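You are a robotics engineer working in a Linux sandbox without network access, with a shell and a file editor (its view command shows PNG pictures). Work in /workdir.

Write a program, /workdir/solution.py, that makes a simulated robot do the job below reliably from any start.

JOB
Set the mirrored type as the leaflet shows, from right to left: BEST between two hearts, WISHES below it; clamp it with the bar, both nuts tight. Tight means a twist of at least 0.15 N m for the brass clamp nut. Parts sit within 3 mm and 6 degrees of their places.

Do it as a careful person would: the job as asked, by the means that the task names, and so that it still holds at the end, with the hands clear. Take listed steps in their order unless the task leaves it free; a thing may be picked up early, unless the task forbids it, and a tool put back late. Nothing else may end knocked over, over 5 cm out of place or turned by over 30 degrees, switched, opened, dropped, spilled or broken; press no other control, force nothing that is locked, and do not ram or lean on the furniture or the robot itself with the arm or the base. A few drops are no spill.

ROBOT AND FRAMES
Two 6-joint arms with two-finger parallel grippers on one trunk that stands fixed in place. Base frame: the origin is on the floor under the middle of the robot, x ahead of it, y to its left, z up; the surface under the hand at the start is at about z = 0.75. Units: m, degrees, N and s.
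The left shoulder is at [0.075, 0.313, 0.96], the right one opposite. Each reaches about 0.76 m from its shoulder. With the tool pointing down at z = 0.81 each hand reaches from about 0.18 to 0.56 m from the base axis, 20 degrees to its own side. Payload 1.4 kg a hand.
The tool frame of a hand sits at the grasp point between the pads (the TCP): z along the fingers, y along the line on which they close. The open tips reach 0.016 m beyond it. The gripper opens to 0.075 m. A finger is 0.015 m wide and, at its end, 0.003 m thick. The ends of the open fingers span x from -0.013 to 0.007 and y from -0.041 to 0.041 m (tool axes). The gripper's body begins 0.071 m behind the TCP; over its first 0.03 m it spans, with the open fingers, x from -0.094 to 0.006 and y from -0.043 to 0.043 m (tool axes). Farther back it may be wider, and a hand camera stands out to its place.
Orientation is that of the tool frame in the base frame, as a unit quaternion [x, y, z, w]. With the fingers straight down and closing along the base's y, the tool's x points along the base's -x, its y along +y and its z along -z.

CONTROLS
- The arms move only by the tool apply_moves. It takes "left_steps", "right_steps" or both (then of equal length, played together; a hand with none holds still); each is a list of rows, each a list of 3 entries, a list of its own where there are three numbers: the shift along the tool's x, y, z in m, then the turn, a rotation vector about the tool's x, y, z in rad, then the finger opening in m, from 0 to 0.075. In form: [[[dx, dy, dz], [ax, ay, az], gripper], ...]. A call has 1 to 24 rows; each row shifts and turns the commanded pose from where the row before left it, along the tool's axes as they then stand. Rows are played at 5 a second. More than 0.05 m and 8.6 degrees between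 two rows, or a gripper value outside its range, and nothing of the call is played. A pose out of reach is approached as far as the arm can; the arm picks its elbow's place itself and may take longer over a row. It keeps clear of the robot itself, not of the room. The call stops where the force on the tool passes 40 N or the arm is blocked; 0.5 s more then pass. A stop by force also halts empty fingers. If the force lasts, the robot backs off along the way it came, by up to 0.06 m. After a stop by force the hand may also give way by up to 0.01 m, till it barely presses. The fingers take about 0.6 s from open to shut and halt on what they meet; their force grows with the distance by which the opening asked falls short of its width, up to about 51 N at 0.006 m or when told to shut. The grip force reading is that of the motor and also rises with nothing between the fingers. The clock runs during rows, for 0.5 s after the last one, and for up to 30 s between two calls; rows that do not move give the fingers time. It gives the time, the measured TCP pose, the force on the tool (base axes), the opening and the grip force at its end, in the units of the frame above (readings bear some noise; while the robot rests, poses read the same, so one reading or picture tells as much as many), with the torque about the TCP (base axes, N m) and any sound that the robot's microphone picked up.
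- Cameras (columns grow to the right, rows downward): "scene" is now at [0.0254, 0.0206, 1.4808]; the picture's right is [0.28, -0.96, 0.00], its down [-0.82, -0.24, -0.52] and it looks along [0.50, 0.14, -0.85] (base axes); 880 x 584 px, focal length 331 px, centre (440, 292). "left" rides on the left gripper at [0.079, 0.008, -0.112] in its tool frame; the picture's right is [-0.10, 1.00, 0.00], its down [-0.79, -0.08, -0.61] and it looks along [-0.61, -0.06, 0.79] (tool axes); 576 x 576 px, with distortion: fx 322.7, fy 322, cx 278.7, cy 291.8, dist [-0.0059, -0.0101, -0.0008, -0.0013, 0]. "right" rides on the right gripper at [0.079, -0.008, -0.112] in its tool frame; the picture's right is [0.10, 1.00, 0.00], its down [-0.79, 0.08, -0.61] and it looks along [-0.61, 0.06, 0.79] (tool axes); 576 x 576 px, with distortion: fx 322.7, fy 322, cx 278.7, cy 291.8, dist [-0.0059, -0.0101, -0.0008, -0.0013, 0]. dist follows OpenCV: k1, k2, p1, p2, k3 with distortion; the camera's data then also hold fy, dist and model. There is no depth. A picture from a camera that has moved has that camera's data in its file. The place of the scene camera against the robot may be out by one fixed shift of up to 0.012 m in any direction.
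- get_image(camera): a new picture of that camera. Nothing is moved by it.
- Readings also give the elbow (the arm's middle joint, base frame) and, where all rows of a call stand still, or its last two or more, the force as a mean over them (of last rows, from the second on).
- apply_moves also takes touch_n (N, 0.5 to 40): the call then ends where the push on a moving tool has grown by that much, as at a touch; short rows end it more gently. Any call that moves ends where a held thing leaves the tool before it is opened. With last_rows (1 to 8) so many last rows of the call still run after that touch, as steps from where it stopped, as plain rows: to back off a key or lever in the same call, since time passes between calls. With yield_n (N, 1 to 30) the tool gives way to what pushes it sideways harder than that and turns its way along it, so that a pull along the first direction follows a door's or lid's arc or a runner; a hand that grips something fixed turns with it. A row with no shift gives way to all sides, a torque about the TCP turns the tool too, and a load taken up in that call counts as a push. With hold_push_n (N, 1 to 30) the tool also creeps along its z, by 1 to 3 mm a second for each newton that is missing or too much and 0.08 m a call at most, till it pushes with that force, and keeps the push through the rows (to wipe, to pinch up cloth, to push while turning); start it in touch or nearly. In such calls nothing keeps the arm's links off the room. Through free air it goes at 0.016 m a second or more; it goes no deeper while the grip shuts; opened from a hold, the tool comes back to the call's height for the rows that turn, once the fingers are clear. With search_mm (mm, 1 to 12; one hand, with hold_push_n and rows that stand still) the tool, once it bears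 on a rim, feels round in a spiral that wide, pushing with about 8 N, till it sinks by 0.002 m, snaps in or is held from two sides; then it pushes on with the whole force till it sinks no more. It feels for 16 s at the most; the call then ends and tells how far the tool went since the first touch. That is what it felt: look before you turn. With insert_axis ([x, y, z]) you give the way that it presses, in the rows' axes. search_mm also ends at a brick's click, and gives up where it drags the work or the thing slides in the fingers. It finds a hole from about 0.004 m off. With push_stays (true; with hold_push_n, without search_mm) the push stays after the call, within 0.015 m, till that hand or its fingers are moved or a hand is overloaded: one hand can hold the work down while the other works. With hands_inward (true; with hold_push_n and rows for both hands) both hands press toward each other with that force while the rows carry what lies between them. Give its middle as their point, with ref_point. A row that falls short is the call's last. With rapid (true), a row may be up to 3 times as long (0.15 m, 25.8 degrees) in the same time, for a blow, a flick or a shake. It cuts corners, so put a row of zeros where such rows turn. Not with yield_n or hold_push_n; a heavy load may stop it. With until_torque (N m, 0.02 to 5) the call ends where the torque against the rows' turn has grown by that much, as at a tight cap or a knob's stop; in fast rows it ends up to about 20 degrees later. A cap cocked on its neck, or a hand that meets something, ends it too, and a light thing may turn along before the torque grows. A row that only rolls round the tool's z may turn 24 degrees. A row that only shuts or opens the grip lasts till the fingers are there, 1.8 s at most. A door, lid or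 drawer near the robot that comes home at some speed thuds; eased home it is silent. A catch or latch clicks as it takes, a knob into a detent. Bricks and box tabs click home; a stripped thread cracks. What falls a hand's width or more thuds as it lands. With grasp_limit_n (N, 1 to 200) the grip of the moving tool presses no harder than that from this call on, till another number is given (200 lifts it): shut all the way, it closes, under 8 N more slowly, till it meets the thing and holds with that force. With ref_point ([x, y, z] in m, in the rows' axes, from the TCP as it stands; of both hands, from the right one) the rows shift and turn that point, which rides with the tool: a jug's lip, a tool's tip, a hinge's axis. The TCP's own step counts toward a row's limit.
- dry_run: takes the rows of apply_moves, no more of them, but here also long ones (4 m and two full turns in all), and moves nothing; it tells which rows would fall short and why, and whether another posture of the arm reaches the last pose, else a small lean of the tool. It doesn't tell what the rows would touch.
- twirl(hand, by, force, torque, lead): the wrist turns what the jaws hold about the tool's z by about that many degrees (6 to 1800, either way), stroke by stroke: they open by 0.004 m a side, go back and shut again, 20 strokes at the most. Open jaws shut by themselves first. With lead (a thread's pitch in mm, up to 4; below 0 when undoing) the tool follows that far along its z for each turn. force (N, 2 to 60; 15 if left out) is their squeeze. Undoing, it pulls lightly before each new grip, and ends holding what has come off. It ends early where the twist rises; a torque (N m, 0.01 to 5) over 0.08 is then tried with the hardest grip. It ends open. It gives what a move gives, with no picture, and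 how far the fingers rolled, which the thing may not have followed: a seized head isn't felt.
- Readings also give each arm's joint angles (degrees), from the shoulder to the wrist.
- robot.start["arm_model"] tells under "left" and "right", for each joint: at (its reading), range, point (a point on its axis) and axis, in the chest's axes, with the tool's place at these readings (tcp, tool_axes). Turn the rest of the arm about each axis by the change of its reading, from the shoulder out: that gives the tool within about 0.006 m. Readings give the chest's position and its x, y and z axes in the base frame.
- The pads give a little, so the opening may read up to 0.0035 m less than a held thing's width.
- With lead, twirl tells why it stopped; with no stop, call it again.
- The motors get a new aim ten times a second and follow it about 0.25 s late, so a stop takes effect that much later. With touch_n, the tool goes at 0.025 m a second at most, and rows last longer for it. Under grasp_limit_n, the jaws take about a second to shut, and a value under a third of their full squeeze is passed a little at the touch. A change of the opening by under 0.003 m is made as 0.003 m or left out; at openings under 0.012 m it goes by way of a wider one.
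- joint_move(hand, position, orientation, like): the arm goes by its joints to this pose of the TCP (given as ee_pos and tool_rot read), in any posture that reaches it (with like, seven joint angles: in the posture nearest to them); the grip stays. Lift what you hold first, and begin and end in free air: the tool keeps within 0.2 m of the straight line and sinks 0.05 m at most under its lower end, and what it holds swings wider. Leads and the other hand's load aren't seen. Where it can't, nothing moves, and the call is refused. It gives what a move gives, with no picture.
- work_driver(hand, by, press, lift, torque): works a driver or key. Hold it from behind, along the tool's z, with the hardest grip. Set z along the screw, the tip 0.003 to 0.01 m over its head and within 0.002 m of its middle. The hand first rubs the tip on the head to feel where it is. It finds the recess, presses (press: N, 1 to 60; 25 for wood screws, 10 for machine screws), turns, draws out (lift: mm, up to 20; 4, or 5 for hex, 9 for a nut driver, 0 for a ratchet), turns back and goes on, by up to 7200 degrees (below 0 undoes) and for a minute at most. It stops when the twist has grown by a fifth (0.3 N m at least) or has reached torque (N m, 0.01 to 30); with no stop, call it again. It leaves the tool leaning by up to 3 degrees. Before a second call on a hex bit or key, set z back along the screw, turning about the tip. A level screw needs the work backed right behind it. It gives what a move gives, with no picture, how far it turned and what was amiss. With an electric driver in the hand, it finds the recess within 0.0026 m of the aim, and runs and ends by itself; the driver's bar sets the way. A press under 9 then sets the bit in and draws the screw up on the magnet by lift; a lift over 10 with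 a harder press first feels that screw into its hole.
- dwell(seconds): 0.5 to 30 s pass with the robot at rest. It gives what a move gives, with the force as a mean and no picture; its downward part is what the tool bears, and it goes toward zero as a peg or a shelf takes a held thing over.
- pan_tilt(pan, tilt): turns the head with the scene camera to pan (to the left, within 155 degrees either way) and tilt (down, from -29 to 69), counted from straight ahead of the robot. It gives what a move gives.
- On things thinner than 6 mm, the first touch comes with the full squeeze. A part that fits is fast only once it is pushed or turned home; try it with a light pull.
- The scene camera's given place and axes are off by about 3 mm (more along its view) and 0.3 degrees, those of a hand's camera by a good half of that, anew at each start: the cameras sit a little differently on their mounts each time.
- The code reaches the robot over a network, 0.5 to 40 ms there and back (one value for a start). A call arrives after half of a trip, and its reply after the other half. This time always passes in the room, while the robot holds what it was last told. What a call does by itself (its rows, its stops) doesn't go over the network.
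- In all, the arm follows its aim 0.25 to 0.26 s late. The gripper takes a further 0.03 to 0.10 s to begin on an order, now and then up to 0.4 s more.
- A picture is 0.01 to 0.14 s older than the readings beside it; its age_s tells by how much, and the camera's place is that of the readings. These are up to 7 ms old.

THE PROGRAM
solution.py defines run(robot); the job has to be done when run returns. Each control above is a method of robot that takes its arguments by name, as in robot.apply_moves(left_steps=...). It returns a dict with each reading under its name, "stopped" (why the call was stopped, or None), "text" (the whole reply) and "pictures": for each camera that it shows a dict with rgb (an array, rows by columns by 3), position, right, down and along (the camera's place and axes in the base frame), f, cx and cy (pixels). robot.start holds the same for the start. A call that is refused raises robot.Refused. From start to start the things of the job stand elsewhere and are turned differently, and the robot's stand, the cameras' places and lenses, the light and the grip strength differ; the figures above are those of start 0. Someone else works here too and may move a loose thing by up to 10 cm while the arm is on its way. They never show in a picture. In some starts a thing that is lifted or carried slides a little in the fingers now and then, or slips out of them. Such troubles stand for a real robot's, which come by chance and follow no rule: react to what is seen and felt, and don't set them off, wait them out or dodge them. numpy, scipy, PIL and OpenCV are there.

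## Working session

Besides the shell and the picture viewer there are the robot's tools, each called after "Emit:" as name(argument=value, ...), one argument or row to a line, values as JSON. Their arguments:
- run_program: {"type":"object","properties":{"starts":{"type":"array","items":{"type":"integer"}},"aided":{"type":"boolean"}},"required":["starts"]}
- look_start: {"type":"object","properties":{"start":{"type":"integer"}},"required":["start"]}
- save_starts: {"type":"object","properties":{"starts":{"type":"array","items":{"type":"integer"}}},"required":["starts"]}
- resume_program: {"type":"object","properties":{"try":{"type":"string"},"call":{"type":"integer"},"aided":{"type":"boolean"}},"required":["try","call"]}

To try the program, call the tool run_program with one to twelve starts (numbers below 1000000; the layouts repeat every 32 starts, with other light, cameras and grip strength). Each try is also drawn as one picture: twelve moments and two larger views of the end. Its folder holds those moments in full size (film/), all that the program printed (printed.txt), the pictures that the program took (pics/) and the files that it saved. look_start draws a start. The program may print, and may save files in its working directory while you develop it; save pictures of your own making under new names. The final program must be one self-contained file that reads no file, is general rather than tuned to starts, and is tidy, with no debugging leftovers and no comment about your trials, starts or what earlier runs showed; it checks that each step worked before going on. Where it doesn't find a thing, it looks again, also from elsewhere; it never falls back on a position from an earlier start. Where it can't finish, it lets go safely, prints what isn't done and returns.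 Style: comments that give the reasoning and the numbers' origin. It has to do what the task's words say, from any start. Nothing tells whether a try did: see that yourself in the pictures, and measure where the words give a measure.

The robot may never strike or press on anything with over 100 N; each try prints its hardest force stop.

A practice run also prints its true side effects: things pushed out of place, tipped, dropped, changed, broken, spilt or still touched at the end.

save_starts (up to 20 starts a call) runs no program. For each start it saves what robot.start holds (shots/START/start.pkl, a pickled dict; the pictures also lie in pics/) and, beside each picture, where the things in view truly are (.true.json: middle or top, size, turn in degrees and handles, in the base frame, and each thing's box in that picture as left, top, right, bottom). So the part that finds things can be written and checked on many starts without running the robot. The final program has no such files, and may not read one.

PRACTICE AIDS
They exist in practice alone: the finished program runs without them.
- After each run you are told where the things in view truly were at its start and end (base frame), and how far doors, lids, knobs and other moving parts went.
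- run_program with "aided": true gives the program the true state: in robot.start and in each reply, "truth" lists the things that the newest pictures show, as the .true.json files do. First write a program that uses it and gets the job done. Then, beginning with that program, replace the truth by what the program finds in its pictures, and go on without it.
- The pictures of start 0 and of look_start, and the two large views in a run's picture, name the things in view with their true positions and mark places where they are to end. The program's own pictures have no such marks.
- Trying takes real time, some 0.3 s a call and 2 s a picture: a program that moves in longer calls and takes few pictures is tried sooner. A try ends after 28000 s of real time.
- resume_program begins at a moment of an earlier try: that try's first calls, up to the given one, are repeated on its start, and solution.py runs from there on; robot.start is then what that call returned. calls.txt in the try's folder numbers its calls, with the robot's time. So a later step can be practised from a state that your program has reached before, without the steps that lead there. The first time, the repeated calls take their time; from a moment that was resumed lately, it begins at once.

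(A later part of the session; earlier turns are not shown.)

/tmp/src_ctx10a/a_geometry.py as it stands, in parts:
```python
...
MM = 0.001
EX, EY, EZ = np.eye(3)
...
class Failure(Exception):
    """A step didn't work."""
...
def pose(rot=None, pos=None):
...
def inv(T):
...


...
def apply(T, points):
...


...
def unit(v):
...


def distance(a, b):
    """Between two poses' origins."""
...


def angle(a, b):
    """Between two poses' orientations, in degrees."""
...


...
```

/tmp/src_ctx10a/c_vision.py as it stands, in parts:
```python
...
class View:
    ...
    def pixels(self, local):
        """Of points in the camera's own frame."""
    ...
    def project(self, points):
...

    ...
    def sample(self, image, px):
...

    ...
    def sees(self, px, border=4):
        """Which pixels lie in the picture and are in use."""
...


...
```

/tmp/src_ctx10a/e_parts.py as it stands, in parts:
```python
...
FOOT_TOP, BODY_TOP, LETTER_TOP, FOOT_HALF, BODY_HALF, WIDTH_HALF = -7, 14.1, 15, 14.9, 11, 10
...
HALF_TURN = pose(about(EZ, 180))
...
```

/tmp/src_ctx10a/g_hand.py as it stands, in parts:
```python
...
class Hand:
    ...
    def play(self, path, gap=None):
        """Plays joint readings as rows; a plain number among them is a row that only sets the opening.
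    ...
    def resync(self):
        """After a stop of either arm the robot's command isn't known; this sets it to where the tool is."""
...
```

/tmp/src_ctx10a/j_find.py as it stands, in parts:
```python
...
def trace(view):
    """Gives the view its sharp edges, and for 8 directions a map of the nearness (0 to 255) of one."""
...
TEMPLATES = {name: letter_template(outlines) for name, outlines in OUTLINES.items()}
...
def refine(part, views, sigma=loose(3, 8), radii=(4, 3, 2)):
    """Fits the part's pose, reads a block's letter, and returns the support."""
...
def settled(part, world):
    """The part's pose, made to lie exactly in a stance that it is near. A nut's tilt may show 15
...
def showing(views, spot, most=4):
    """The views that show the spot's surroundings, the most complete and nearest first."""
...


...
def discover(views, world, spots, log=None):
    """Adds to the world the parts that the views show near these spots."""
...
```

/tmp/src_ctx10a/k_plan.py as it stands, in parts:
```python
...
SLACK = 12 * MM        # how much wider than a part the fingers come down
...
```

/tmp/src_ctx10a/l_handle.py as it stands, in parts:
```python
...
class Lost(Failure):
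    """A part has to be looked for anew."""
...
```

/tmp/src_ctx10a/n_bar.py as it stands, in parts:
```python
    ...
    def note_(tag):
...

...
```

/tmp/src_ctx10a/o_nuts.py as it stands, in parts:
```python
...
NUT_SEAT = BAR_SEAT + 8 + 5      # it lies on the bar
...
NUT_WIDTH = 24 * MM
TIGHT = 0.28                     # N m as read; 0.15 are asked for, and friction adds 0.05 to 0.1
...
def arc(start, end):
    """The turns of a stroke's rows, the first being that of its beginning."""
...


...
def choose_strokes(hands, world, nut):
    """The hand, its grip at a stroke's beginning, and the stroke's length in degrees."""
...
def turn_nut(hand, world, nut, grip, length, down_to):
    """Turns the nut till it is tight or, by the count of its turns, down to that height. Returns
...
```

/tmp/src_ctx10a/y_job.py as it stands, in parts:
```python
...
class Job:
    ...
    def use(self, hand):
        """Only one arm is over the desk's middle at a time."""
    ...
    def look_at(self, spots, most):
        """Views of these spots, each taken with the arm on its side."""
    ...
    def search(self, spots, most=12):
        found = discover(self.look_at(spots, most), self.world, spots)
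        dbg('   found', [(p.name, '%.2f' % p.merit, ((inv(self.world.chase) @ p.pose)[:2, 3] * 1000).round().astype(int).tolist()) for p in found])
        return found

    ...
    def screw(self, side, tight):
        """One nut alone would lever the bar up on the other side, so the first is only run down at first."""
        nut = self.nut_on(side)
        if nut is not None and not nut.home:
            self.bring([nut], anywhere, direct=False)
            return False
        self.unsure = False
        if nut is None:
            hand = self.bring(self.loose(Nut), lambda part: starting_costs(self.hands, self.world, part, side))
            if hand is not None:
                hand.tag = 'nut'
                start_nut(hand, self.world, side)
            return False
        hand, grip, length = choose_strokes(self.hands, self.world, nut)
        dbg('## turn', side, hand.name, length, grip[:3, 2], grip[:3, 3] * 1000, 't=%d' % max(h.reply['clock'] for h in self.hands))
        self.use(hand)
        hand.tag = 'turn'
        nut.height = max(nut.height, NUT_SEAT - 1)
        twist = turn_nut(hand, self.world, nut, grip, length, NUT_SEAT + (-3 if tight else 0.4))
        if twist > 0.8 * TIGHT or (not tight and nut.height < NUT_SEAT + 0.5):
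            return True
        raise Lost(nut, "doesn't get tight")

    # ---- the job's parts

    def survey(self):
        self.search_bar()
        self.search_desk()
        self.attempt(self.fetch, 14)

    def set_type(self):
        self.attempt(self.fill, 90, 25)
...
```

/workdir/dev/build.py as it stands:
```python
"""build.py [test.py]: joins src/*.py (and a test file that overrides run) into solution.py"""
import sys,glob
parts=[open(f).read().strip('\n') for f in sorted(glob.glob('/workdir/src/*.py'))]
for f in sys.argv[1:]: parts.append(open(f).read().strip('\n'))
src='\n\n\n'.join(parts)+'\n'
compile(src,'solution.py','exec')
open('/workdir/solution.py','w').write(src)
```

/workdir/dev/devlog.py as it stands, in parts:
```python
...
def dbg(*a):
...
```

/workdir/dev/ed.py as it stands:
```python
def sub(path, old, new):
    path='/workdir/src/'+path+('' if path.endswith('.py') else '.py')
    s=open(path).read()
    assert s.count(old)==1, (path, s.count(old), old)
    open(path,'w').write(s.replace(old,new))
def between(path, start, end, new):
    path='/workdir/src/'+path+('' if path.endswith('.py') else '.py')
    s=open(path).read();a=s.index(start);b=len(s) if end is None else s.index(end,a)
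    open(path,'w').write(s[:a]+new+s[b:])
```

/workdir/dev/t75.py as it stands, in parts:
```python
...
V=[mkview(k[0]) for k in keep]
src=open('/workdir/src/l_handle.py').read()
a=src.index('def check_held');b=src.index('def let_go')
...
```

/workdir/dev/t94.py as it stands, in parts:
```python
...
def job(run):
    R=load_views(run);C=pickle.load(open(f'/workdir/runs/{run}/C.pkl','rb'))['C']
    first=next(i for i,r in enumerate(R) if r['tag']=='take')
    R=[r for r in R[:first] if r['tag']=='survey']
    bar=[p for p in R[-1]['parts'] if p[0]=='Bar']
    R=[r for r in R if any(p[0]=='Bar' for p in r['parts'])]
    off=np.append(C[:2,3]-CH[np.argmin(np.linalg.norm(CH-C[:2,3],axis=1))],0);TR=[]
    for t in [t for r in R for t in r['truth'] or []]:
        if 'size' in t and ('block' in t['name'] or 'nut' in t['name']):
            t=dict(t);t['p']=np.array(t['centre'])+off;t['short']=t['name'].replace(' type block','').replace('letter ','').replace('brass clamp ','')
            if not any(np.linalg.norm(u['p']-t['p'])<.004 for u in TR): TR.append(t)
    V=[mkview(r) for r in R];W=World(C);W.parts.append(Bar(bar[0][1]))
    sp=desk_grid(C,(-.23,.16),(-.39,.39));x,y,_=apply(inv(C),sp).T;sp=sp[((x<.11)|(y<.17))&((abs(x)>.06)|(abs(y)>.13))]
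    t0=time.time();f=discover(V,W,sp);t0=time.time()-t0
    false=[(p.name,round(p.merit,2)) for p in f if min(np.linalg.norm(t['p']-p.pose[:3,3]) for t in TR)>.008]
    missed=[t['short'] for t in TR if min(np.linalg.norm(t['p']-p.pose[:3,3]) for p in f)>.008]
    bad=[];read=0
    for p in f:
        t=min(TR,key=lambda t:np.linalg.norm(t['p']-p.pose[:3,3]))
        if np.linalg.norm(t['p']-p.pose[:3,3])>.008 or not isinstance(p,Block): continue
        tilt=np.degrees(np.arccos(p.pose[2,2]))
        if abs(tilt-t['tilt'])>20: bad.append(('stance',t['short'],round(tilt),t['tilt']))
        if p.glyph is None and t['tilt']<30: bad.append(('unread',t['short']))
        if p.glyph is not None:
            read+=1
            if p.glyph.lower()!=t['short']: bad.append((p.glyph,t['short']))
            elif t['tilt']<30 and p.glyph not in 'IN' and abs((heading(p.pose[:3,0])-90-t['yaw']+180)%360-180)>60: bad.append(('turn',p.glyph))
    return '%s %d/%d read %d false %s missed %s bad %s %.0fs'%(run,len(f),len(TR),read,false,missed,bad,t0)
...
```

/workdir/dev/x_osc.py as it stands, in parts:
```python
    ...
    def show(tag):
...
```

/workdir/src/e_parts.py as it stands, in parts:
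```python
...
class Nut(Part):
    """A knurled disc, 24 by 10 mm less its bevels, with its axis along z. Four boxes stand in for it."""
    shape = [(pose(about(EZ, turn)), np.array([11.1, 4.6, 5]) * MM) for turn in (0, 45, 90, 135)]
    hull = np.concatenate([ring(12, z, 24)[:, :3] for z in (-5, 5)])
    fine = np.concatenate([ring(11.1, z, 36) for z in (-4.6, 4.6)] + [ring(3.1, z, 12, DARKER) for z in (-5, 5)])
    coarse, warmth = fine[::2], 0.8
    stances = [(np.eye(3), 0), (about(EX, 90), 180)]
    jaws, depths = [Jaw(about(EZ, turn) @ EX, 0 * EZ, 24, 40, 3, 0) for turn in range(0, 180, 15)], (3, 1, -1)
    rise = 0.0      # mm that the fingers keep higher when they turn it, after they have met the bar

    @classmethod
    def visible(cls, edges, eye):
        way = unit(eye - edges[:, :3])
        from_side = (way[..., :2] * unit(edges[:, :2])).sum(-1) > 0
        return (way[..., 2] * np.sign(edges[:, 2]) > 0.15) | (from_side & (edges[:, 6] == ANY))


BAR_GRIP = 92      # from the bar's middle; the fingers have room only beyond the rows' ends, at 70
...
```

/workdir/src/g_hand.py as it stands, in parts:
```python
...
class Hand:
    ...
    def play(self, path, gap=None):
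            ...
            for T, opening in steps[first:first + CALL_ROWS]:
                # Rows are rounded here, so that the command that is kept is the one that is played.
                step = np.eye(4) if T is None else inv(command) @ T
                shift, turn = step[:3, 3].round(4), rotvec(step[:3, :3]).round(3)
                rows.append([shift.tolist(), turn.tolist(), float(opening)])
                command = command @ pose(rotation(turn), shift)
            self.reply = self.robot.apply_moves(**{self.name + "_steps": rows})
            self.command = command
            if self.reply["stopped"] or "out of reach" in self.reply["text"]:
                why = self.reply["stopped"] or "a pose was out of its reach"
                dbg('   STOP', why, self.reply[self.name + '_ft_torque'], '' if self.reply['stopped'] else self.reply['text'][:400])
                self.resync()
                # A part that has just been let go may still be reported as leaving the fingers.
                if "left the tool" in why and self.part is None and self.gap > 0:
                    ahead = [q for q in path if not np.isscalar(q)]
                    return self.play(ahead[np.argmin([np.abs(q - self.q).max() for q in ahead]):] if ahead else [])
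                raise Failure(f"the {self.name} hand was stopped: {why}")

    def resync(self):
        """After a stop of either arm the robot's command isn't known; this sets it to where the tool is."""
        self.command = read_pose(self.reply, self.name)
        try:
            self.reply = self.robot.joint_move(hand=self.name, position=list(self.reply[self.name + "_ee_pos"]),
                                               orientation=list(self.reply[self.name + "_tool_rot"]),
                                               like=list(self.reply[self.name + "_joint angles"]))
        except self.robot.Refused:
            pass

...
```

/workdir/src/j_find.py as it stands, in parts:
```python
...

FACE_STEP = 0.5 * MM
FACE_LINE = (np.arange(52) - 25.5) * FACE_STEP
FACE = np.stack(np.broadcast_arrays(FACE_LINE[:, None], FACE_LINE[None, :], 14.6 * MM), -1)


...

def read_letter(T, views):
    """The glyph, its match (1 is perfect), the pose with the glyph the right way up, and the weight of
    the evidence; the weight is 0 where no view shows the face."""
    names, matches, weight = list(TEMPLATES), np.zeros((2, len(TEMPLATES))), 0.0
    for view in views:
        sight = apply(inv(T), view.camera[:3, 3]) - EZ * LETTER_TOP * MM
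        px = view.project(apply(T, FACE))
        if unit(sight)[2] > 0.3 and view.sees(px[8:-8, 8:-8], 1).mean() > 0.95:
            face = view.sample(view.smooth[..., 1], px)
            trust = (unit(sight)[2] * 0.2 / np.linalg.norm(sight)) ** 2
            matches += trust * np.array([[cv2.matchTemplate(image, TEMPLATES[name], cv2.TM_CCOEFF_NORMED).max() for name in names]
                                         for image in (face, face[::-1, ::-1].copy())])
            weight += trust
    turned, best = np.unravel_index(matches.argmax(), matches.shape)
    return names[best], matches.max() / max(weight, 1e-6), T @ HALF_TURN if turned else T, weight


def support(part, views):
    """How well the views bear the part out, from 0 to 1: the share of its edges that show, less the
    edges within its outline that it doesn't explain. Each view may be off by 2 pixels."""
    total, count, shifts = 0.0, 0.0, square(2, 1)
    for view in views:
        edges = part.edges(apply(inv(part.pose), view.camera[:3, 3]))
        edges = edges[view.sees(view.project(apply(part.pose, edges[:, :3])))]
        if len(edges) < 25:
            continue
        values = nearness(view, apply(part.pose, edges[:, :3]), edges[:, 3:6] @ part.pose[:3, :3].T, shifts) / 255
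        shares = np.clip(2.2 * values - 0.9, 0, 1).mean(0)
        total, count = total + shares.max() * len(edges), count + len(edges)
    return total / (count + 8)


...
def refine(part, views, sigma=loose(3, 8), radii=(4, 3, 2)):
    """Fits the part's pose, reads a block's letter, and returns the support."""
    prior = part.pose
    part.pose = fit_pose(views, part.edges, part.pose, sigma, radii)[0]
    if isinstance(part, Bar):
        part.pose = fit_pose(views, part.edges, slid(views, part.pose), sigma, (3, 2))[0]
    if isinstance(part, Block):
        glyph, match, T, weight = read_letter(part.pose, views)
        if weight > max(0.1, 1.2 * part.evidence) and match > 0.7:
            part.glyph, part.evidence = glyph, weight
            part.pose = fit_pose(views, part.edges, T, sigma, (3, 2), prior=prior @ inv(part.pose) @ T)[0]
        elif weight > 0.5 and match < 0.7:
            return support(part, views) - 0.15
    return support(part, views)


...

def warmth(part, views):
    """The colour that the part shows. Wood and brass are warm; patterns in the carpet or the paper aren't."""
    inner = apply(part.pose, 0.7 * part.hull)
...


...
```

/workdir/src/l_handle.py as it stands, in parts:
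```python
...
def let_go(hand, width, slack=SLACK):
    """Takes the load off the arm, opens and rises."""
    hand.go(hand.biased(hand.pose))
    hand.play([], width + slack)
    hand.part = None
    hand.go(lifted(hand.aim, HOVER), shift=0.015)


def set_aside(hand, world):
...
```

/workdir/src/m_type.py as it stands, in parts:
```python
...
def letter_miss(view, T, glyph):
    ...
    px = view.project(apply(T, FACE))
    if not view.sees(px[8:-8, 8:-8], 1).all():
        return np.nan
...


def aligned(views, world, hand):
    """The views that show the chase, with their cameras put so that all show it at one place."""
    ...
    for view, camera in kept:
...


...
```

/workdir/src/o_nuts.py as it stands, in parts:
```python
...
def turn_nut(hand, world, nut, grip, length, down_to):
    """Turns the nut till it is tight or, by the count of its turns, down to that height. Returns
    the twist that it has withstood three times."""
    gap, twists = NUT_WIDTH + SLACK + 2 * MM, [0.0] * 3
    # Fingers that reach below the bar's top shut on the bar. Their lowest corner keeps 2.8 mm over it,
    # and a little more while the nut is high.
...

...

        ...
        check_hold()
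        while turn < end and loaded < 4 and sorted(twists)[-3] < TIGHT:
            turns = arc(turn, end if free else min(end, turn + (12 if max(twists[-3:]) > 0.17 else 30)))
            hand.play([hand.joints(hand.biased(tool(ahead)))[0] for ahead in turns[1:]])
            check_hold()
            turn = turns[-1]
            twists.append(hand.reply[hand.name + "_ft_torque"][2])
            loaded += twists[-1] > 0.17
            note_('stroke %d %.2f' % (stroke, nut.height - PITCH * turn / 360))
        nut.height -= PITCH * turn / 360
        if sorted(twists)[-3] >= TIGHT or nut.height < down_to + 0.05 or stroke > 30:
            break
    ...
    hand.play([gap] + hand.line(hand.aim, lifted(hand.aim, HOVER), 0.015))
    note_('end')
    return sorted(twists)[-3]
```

```bash
cd /workdir/dev; sed -i "s/first=next(i for i,r in enumerate(R) if r\['tag'\]=='take')/first=next((i for i,r in enumerate(R) if r['tag']=='take'),len(R))/; s/np.arccos(p.pose\[2,2\])/np.arccos(np.clip(p.pose[2,2],-1,1))/; s/round(p.merit,2)/'%.2f'%p.merit/" t94.py; time OMP_NUM_THREADS=1 python3 t94.py > /tmp/det_before.txt; cat /tmp/det_before.txt
```

```text
028_start10 17/17 read 14 false [] missed [] bad [] 7s
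028_start11 17/17 read 12 false [] missed [] bad [] 7s
028_start12 17/16 read 12 false [('F block', '0.62')] missed [] bad [('stance', 'e', 180, 0), ('unread', 'e')] 7s
028_start13 17/17 read 12 false [] missed [] bad [] 7s
028_start14 17/17 read 12 false [] missed [] bad [] 7s
028_start18 17/17 read 13 false [] missed [] bad [] 8s
028_start2 17/17 read 10 false [] missed [] bad [] 7s
028_start22 17/17 read 12 false [] missed [] bad [] 8s
028_start24 17/17 read 13 false [] missed [] bad [] 8s
028_start4 17/17 read 13 false [] missed [] bad [('turn', 'H')] 8s
028_start5 16/17 read 13 false [] missed ['s'] bad [] 8s
028_start8 17/17 read 15 false [] missed [] bad [] 7s
029_start15 17/17 read 13 false [] missed [] bad [] 8s
029_start16 17/17 read 12 false [] missed [] bad [] 7s
029_start17 18/17 read 12 false [('nut', '0.60')] missed [] bad [] 7s
029_start18 17/17 read 13 false [] missed [] bad [] 8s
029_start19 17/17 read 13 false [] missed [] bad [] 7s
029_start22 17/17 read 12 false [] missed [] bad [] 8s
029_start4 17/17 read 12 false [] missed [] bad [('stance', 'b', 180, 0), ('unread', 'b')] 7s
029_start5 16/17 read 13 false [] missed ['s'] bad [] 7s
029_start6 17/17 read 14 false [] missed [] bad [] 8s
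029_start8 17/17 read 15 false [] missed [] bad [] 7s
032_start18 17/17 read 13 false [] missed [] bad [] 8s
032_start20 17/17 read 13 false [] missed [] bad [] 7s
032_start21 17/16 read 13 false [('F block', '0.74')] missed [] bad [] 7s
032_start23 17/17 read 15 false [] missed [] bad [] 8s
032_start25 17/17 read 13 false [] missed [] bad [] 7s
032_start26 17/17 read 14 false [] missed [] bad [] 9s
032_start27 17/17 read 11 false [] missed [] bad [] 7s
032_start28 17/17 read 13 false [] missed [] bad [('turn', 'H')] 7s
032_start29 17/17 read 14 false [] missed [] bad [] 8s
032_start31 17/17 read 13 false [] missed [] bad [] 7s
real	2m5.611s
user	4m0.348s
sys	0m4.056s
```

```bash
cd /workdir/dev; python3 - <<'E'
from ed import *
sub('j_find','''FACE_STEP = 0.5 * MM
FACE_LINE = (np.arange(52) - 25.5) * FACE_STEP
FACE = np.stack(np.broadcast_arrays(FACE_LINE[:, None], FACE_LINE[None, :], 14.6 * MM), -1)
''','''# The face is sampled 7 mm beyond the letter: cut off by a poor pose, a T would read as I and an E as F.
FACE_STEP = 0.5 * MM
FACE_LINE = (np.arange(68) - 33.5) * FACE_STEP
FACE = np.stack(np.broadcast_arrays(FACE_LINE[:, None], FACE_LINE[None, :], 14.6 * MM), -1)
LETTER = np.s_[16:-16, 16:-16]      # the part of it that has to be in sight
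''')
between('j_find','def read_letter','def support','''def letter_match(face, glyph):
    """The match at shifts of a quarter step, fine enough for the H, whose crossbar is 0.3 mm off its middle."""
    return cv2.resize(cv2.matchTemplate(face, TEMPLATES[glyph], cv2.TM_CCOEFF_NORMED), None, fx=4, fy=4, interpolation=cv2.INTER_CUBIC)


def read_letter(T, views):
    """The glyph, its match (1 is perfect), the pose with the glyph the right way up, and the weight of
    the evidence; the weight is 0 where no view shows the face. Seen at under 24 degrees, a W blurs into a heart."""
    names, matches, weight = list(TEMPLATES), np.zeros((2, len(TEMPLATES))), 0.0
    for view in views:
        sight = apply(inv(T), view.camera[:3, 3]) - EZ * LETTER_TOP * MM
        px = view.project(apply(T, FACE))
        if unit(sight)[2] > 0.4 and view.sees(px[LETTER], 1).mean() > 0.95:
            face = view.sample(view.smooth[..., 1], px)
            trust = (unit(sight)[2] * 0.2 / np.linalg.norm(sight)) ** 2
            matches += trust * np.array([[letter_match(image, name).max() for name in names] for image in (face, face[::-1, ::-1].copy())])
            weight += trust
    turned, best = np.unravel_index(matches.argmax(), matches.shape)
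    return names[best], matches.max() / max(weight, 1e-6), T @ HALF_TURN if turned else T, weight


''')
sub('j_find','''        if weight > max(0.1, 1.2 * part.evidence) and match > 0.7:
''','''        # Right readings match by 0.9 or so, wrong ones by up to 0.76.
        if weight > max(0.1, 1.2 * part.evidence) and match > 0.77:
''')
sub('j_find','''    """How well the views bear the part out, from 0 to 1: the share of its edges that show, less the
    edges within its outline that it doesn't explain. Each view may be off by 2 pixels."""''','''    """How well the views bear the part out, from 0 to 1: the share of its edges that show. Each view
    may be off by 2 pixels."""''')
between('m_type','    if not view.sees(px[8:-8, 8:-8], 1).all():','def aligned','''    if not view.sees(px[LETTER], 1).all():
        return np.nan
    match = letter_match(view.sample(view.smooth[..., 1], px), glyph)
    peak = np.unravel_index(match.argmax(), match.shape) - (np.array(match.shape) - 1) / 2
    return np.hypot(*peak) * FACE_STEP / 4 / MM if match.max() > 0.65 else 9.0


''')
E
time OMP_NUM_THREADS=1 python3 t94.py > /tmp/det_after.txt; diff <(sed 's/ [0-9]*s$//' /tmp/det_before.txt) <(sed 's/ [0-9]*s$//' /tmp/det_after.txt) | grep '^[<>]'; awk '{print $NF}' /tmp/det_after.txt | sort | uniq -c
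```

```text
< 028_start12 17/16 read 12 false [('F block', '0.62')] missed [] bad [('stance', 'e', 180, 0), ('unread', 'e')]
> 028_start12 17/16 read 13 false [('F block', '0.62')] missed [] bad []
< 028_start4 17/17 read 13 false [] missed [] bad [('turn', 'H')]
< 028_start5 16/17 read 13 false [] missed ['s'] bad []
> 028_start4 17/17 read 12 false [] missed [] bad []
> 028_start5 17/17 read 13 false [('S block', '0.57')] missed ['s'] bad []
< 029_start15 17/17 read 13 false [] missed [] bad []
> 029_start15 17/17 read 14 false [] missed [] bad []
< 029_start4 17/17 read 12 false [] missed [] bad [('stance', 'b', 180, 0), ('unread', 'b')]
< 029_start5 16/17 read 13 false [] missed ['s'] bad []
> 029_start4 17/17 read 13 false [] missed [] bad []
> 029_start5 17/17 read 13 false [('S block', '0.60')] missed ['s'] bad []
< 032_start28 17/17 read 13 false [] missed [] bad [('turn', 'H')]
< 032_start29 17/17 read 14 false [] missed [] bad []
> 032_start28 17/17 read 13 false [] missed [] bad []
> 032_start29 17/17 read 15 false [] missed [] bad []
     16 7s
     15 8s
      1 9s
real	2m7.571s
user	4m4.124s
sys	0m3.977s
```

```bash
cd /workdir/dev; python3 - <<'E'
from ed import *
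sub('l_handle','''    hand.play([], width + slack)
    hand.part = None
''','''    hand.play([], width + slack)
    if hand.opening > hand.gap + 0.8 * MM:      # they overshoot as they open, and have come back onto a block's foot
        hand.play([], hand.opening + 4 * MM)
    hand.part = None
''')
between('g_hand','            if self.reply["stopped"] or "out of reach"','    def resync','''            why = self.reply["stopped"]
            if why or "out of reach" in self.reply["text"]:
                dbg('   STOP', why, self.reply[self.name + '_ft_torque'], '' if why else self.reply['text'][250:700])
                self.resync()
                # A wrist that lags under a twist is reported as out of reach, too; then it still arrives.
                if not why and distance(command, self.command) < 0.015 and angle(command, self.command) < 5:
                    continue
                # A part that has just been let go may still be reported as leaving the fingers.
                if why and "left the tool" in why and self.part is None and self.gap > 0:
                    ahead = [q for q in path if not np.isscalar(q)]
                    return self.play(ahead[np.argmin([np.abs(q - self.q).max() for q in ahead]):] if ahead else [])
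                raise Failure(f"the {self.name} hand was stopped: {why or 'a pose was out of its reach'}")

''')
sub('e_parts','''    rise = 0.0      # mm that the fingers keep higher when they turn it, after they have met the bar
''','''    rise = 0.0      # mm that the fingers keep higher when they turn it, after they have met the bar
    twists = ()     # N m, as read while it was turned

    @property
    def twist(self):
        """What it has withstood three times; a single reading counts with two thirds."""
        third, _, first = sorted((0.0, 0.0, 0.0, *self.twists))[-3:]
        return max(third, first / 1.5)
''')
between('o_nuts','''    """Turns the nut till it is tight''','    # Fingers that reach','''    """Turns the nut till it is tight or, by the count of its turns, down to that height."""
    gap = NUT_WIDTH + SLACK + 2 * MM
''')
sub('o_nuts','''        while turn < end and loaded < 4 and sorted(twists)[-3] < TIGHT:
            turns = arc(turn, end if free else min(end, turn + (12 if max(twists[-3:]) > 0.17 else 30)))
''','''        while turn < end and loaded < 4 and nut.twist < TIGHT:
            turns = arc(turn, end if free else min(end, turn + (12 if max(nut.twists[-3:], default=0) > 0.17 else 30)))
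''')
sub('o_nuts','''            twists.append(hand.reply[hand.name + "_ft_torque"][2])
            loaded += twists[-1] > 0.17
''','''            nut.twists += (hand.reply[hand.name + "_ft_torque"][2],)
            loaded += nut.twists[-1] > 0.17
''')
sub('o_nuts','if sorted(twists)[-3] >= TIGHT or nut.height','if nut.twist >= TIGHT or nut.height')
sub('o_nuts','''    note_('end')
    return sorted(twists)[-3]
''','''    note_('end')
''')
between('y_job','        hand, grip, length = choose_strokes','    # ---- the job\'s parts','''        if nut.twist < TIGHT:
            hand, grip, length = choose_strokes(self.hands, self.world, nut)
            dbg('## turn', side, hand.name, length, grip[:3, 2], grip[:3, 3] * 1000, 't=%d' % max(h.reply['clock'] for h in self.hands))
            self.use(hand)
            hand.tag = 'turn'
            nut.height = max(nut.height, NUT_SEAT - 1)
            turn_nut(hand, self.world, nut, grip, length, NUT_SEAT + (-3 if tight else 0.4))
        if nut.twist < 0.8 * TIGHT and (tight or nut.height > NUT_SEAT + 0.5):
            raise Lost(nut, "doesn't get tight")
        nut.twists = ()      # the other nut may yet take its load off
        return True

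''')
sub('y_job','''        found = discover(self.look_at(spots, most), self.world, spots)
''','''        views = self.look_at(spots, most)
        for part in self.world.parts:
            if isinstance(part, Block) and not part.home:
                reread(part, views, self.world)
        found = discover(views, self.world, spots)
''')
sub('j_find','''def warmth(part, views):''','''def reread(block, views, world):
    """Corrects a letter that these views, two or more, show to be another."""
    views, trial = showing(views, block.pose[:3, 3]), copy.copy(block)
    trial.glyph, trial.evidence = None, 0.0
    for view in views:
        trace(view)
    if len(views) > 1 and refine(trial, views) > 0.55 and trial.glyph not in (None, block.glyph):
        dbg('   reread', block.name, trial.name)
        block.pose, block.glyph, block.evidence = settled(trial, world), trial.glyph, trial.evidence


def warmth(part, views):''')
E
grep -n "def screw" -A32 ../src/y_job.py; grep -h "stroke\|^   end" ../runs/0{29,32}_start*/dev.txt | python3 -c "
import sys,re
seq=[]
for l in sys.stdin:
    if l.startswith('   end'):
        if max(seq,default=0)>.2: print(' '.join('%.2f'%x for x in seq[-9:]))
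        seq=[]
    else:
        m=re.search(r' M ([-0-9.]+)',l)
        if m: seq.append(float(m.group(1)))
"
```

```text
281:    def screw(self, side, tight):
282-        """One nut alone would lever the bar up on the other side, so the first is only run down at first."""
283-        nut = self.nut_on(side)
284-        if nut is not None and not nut.home:
285-            self.bring([nut], anywhere, direct=False)
286-            return False
287-        self.unsure = False
288-        if nut is None:
289-            hand = self.bring(self.loose(Nut), lambda part: starting_costs(self.hands, self.world, part, side))
290-            if hand is not None:
291-                hand.tag = 'nut'
292-                start_nut(hand, self.world, side)
293-            return False
294-        if nut.twist < TIGHT:
295-            hand, grip, length = choose_strokes(self.hands, self.world, nut)
296-            dbg('## turn', side, hand.name, length, grip[:3, 2], grip[:3, 3] * 1000, 't=%d' % max(h.reply['clock'] for h in self.hands))
297-            self.use(hand)
298-            hand.tag = 'turn'
299-            nut.height = max(nut.height, NUT_SEAT - 1)
300-            turn_nut(hand, self.world, nut, grip, length, NUT_SEAT + (-3 if tight else 0.4))
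301-        if nut.twist < 0.8 * TIGHT and (tight or nut.height > NUT_SEAT + 0.5):
302-            raise Lost(nut, "doesn't get tight")
303-        nut.twists = ()      # the other nut may yet take its load off
304-        return True
305-
306-    # ---- the job's parts
307-
308-    def survey(self):
309-        self.search_bar()
310-        self.search_desk()
311-        self.attempt(self.fetch, 14)
312-
313-    def set_type(self):
0.13 0.15 0.39 0.37 0.16 0.16 0.41 0.02 0.45
0.08 0.43 0.19 0.11 0.14 0.16 0.16 0.49 0.32
0.10 0.12 0.09 0.11 0.20 0.17 0.18 0.23 0.55
0.55 0.28 0.38
0.11 0.13 0.12 0.11 0.15 0.23 0.37 0.44 0.45
0.19 0.17 0.19 0.21 0.22 0.18 0.29 0.31 0.40
0.08 0.09 0.06 0.15 0.15 0.31 0.14 0.33 0.43
0.13 0.29 0.26 0.41 0.17 0.19 0.16 0.20 0.29
0.11 0.13 0.13 0.12 0.21 0.23 0.29 0.35 0.33
0.12 0.07 0.10 0.07 0.27 0.43 0.21 0.32 0.58
0.09 0.08 0.08 0.05 0.11 0.20 0.33 0.31 0.39
0.17 0.10 0.12 0.18 0.33 0.27 0.16 0.43 0.50
0.05 0.03 0.07 0.10 0.18 0.23 0.39 0.50 0.45
0.21 0.18 0.18 0.29 0.29 0.24 0.22 0.33
0.09 0.04 0.09 0.10 0.11 0.17 0.39 0.44 0.51
0.26 0.22 0.22 0.18 0.22 0.20 0.74 0.30 0.42
0.04 0.11 0.18 0.13 0.10 0.12 0.32 0.60 0.43
0.21 0.22 0.23 0.25 0.28 0.26 0.26 0.29 0.43
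0.08 0.05 0.10 0.21 0.22 0.25 0.31 0.35 0.44
0.22 0.21 0.30 0.21 0.23 0.29 0.18 0.26 0.38
0.08 0.06 0.05 0.09 0.13 0.16 0.40 0.49 0.65
0.17 0.11 0.10 0.14 0.14 0.54 0.59 0.59
0.10 0.07 0.07 0.13 0.24 0.31 0.36 0.24 0.29
0.17 0.25 0.29 0.18 0.24 0.22 0.25 0.35 0.30
0.08 0.12 0.21 0.18 0.21 0.32 0.22 0.55 0.54
0.16 0.19 0.26 0.21 0.30 0.25 0.27 0.30 0.39
0.05 0.15 0.20 0.19 0.17 0.36 0.41 0.22 0.34
0.24 0.19 0.21 0.23 0.28 0.21 0.23 0.36 0.29
0.05 0.08 0.09 0.10 0.12 0.16 0.38 0.30 0.55
0.21 0.24 0.34 0.32 0.21 0.24 0.20 0.19 0.31
0.05 0.14 0.07 0.09 0.24 0.22 0.28 0.39 0.38
0.18 0.15 0.10 0.17 0.12 0.07 0.33 0.47 0.52
0.41 0.15 0.42 0.56 0.09 0.37 0.43 0.46 0.32
0.29 0.23 0.23 0.24 0.23 0.31 0.37
0.04 0.07 0.09 0.10 0.13 0.10 0.31 0.31 0.42
0.25 0.25 0.23 0.26 0.27 0.31 0.40 0.06 0.32
```

```bash
cd /workdir/dev; python3 - <<'E'
from ed import *
sub('e_parts','''        """What it has withstood three times; a single reading counts with two thirds."""
        third, _, first = sorted((0.0, 0.0, 0.0, *self.twists))[-3:]
        return max(third, first / 1.5)
''','''        """What it has withstood three times."""
        return sorted((0.0, 0.0, 0.0, *self.twists))[-3]
''')
E
cd ..; python3 dev/build.py dev/devlog.py dev/x_main.py; python3 -c "import ast;ast.parse(open('solution.py').read())"
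du -sh runs; df -h /workdir | tail -1
```

```text
10G	runs
/dev/vda        252G   12G   70G  15% /
```

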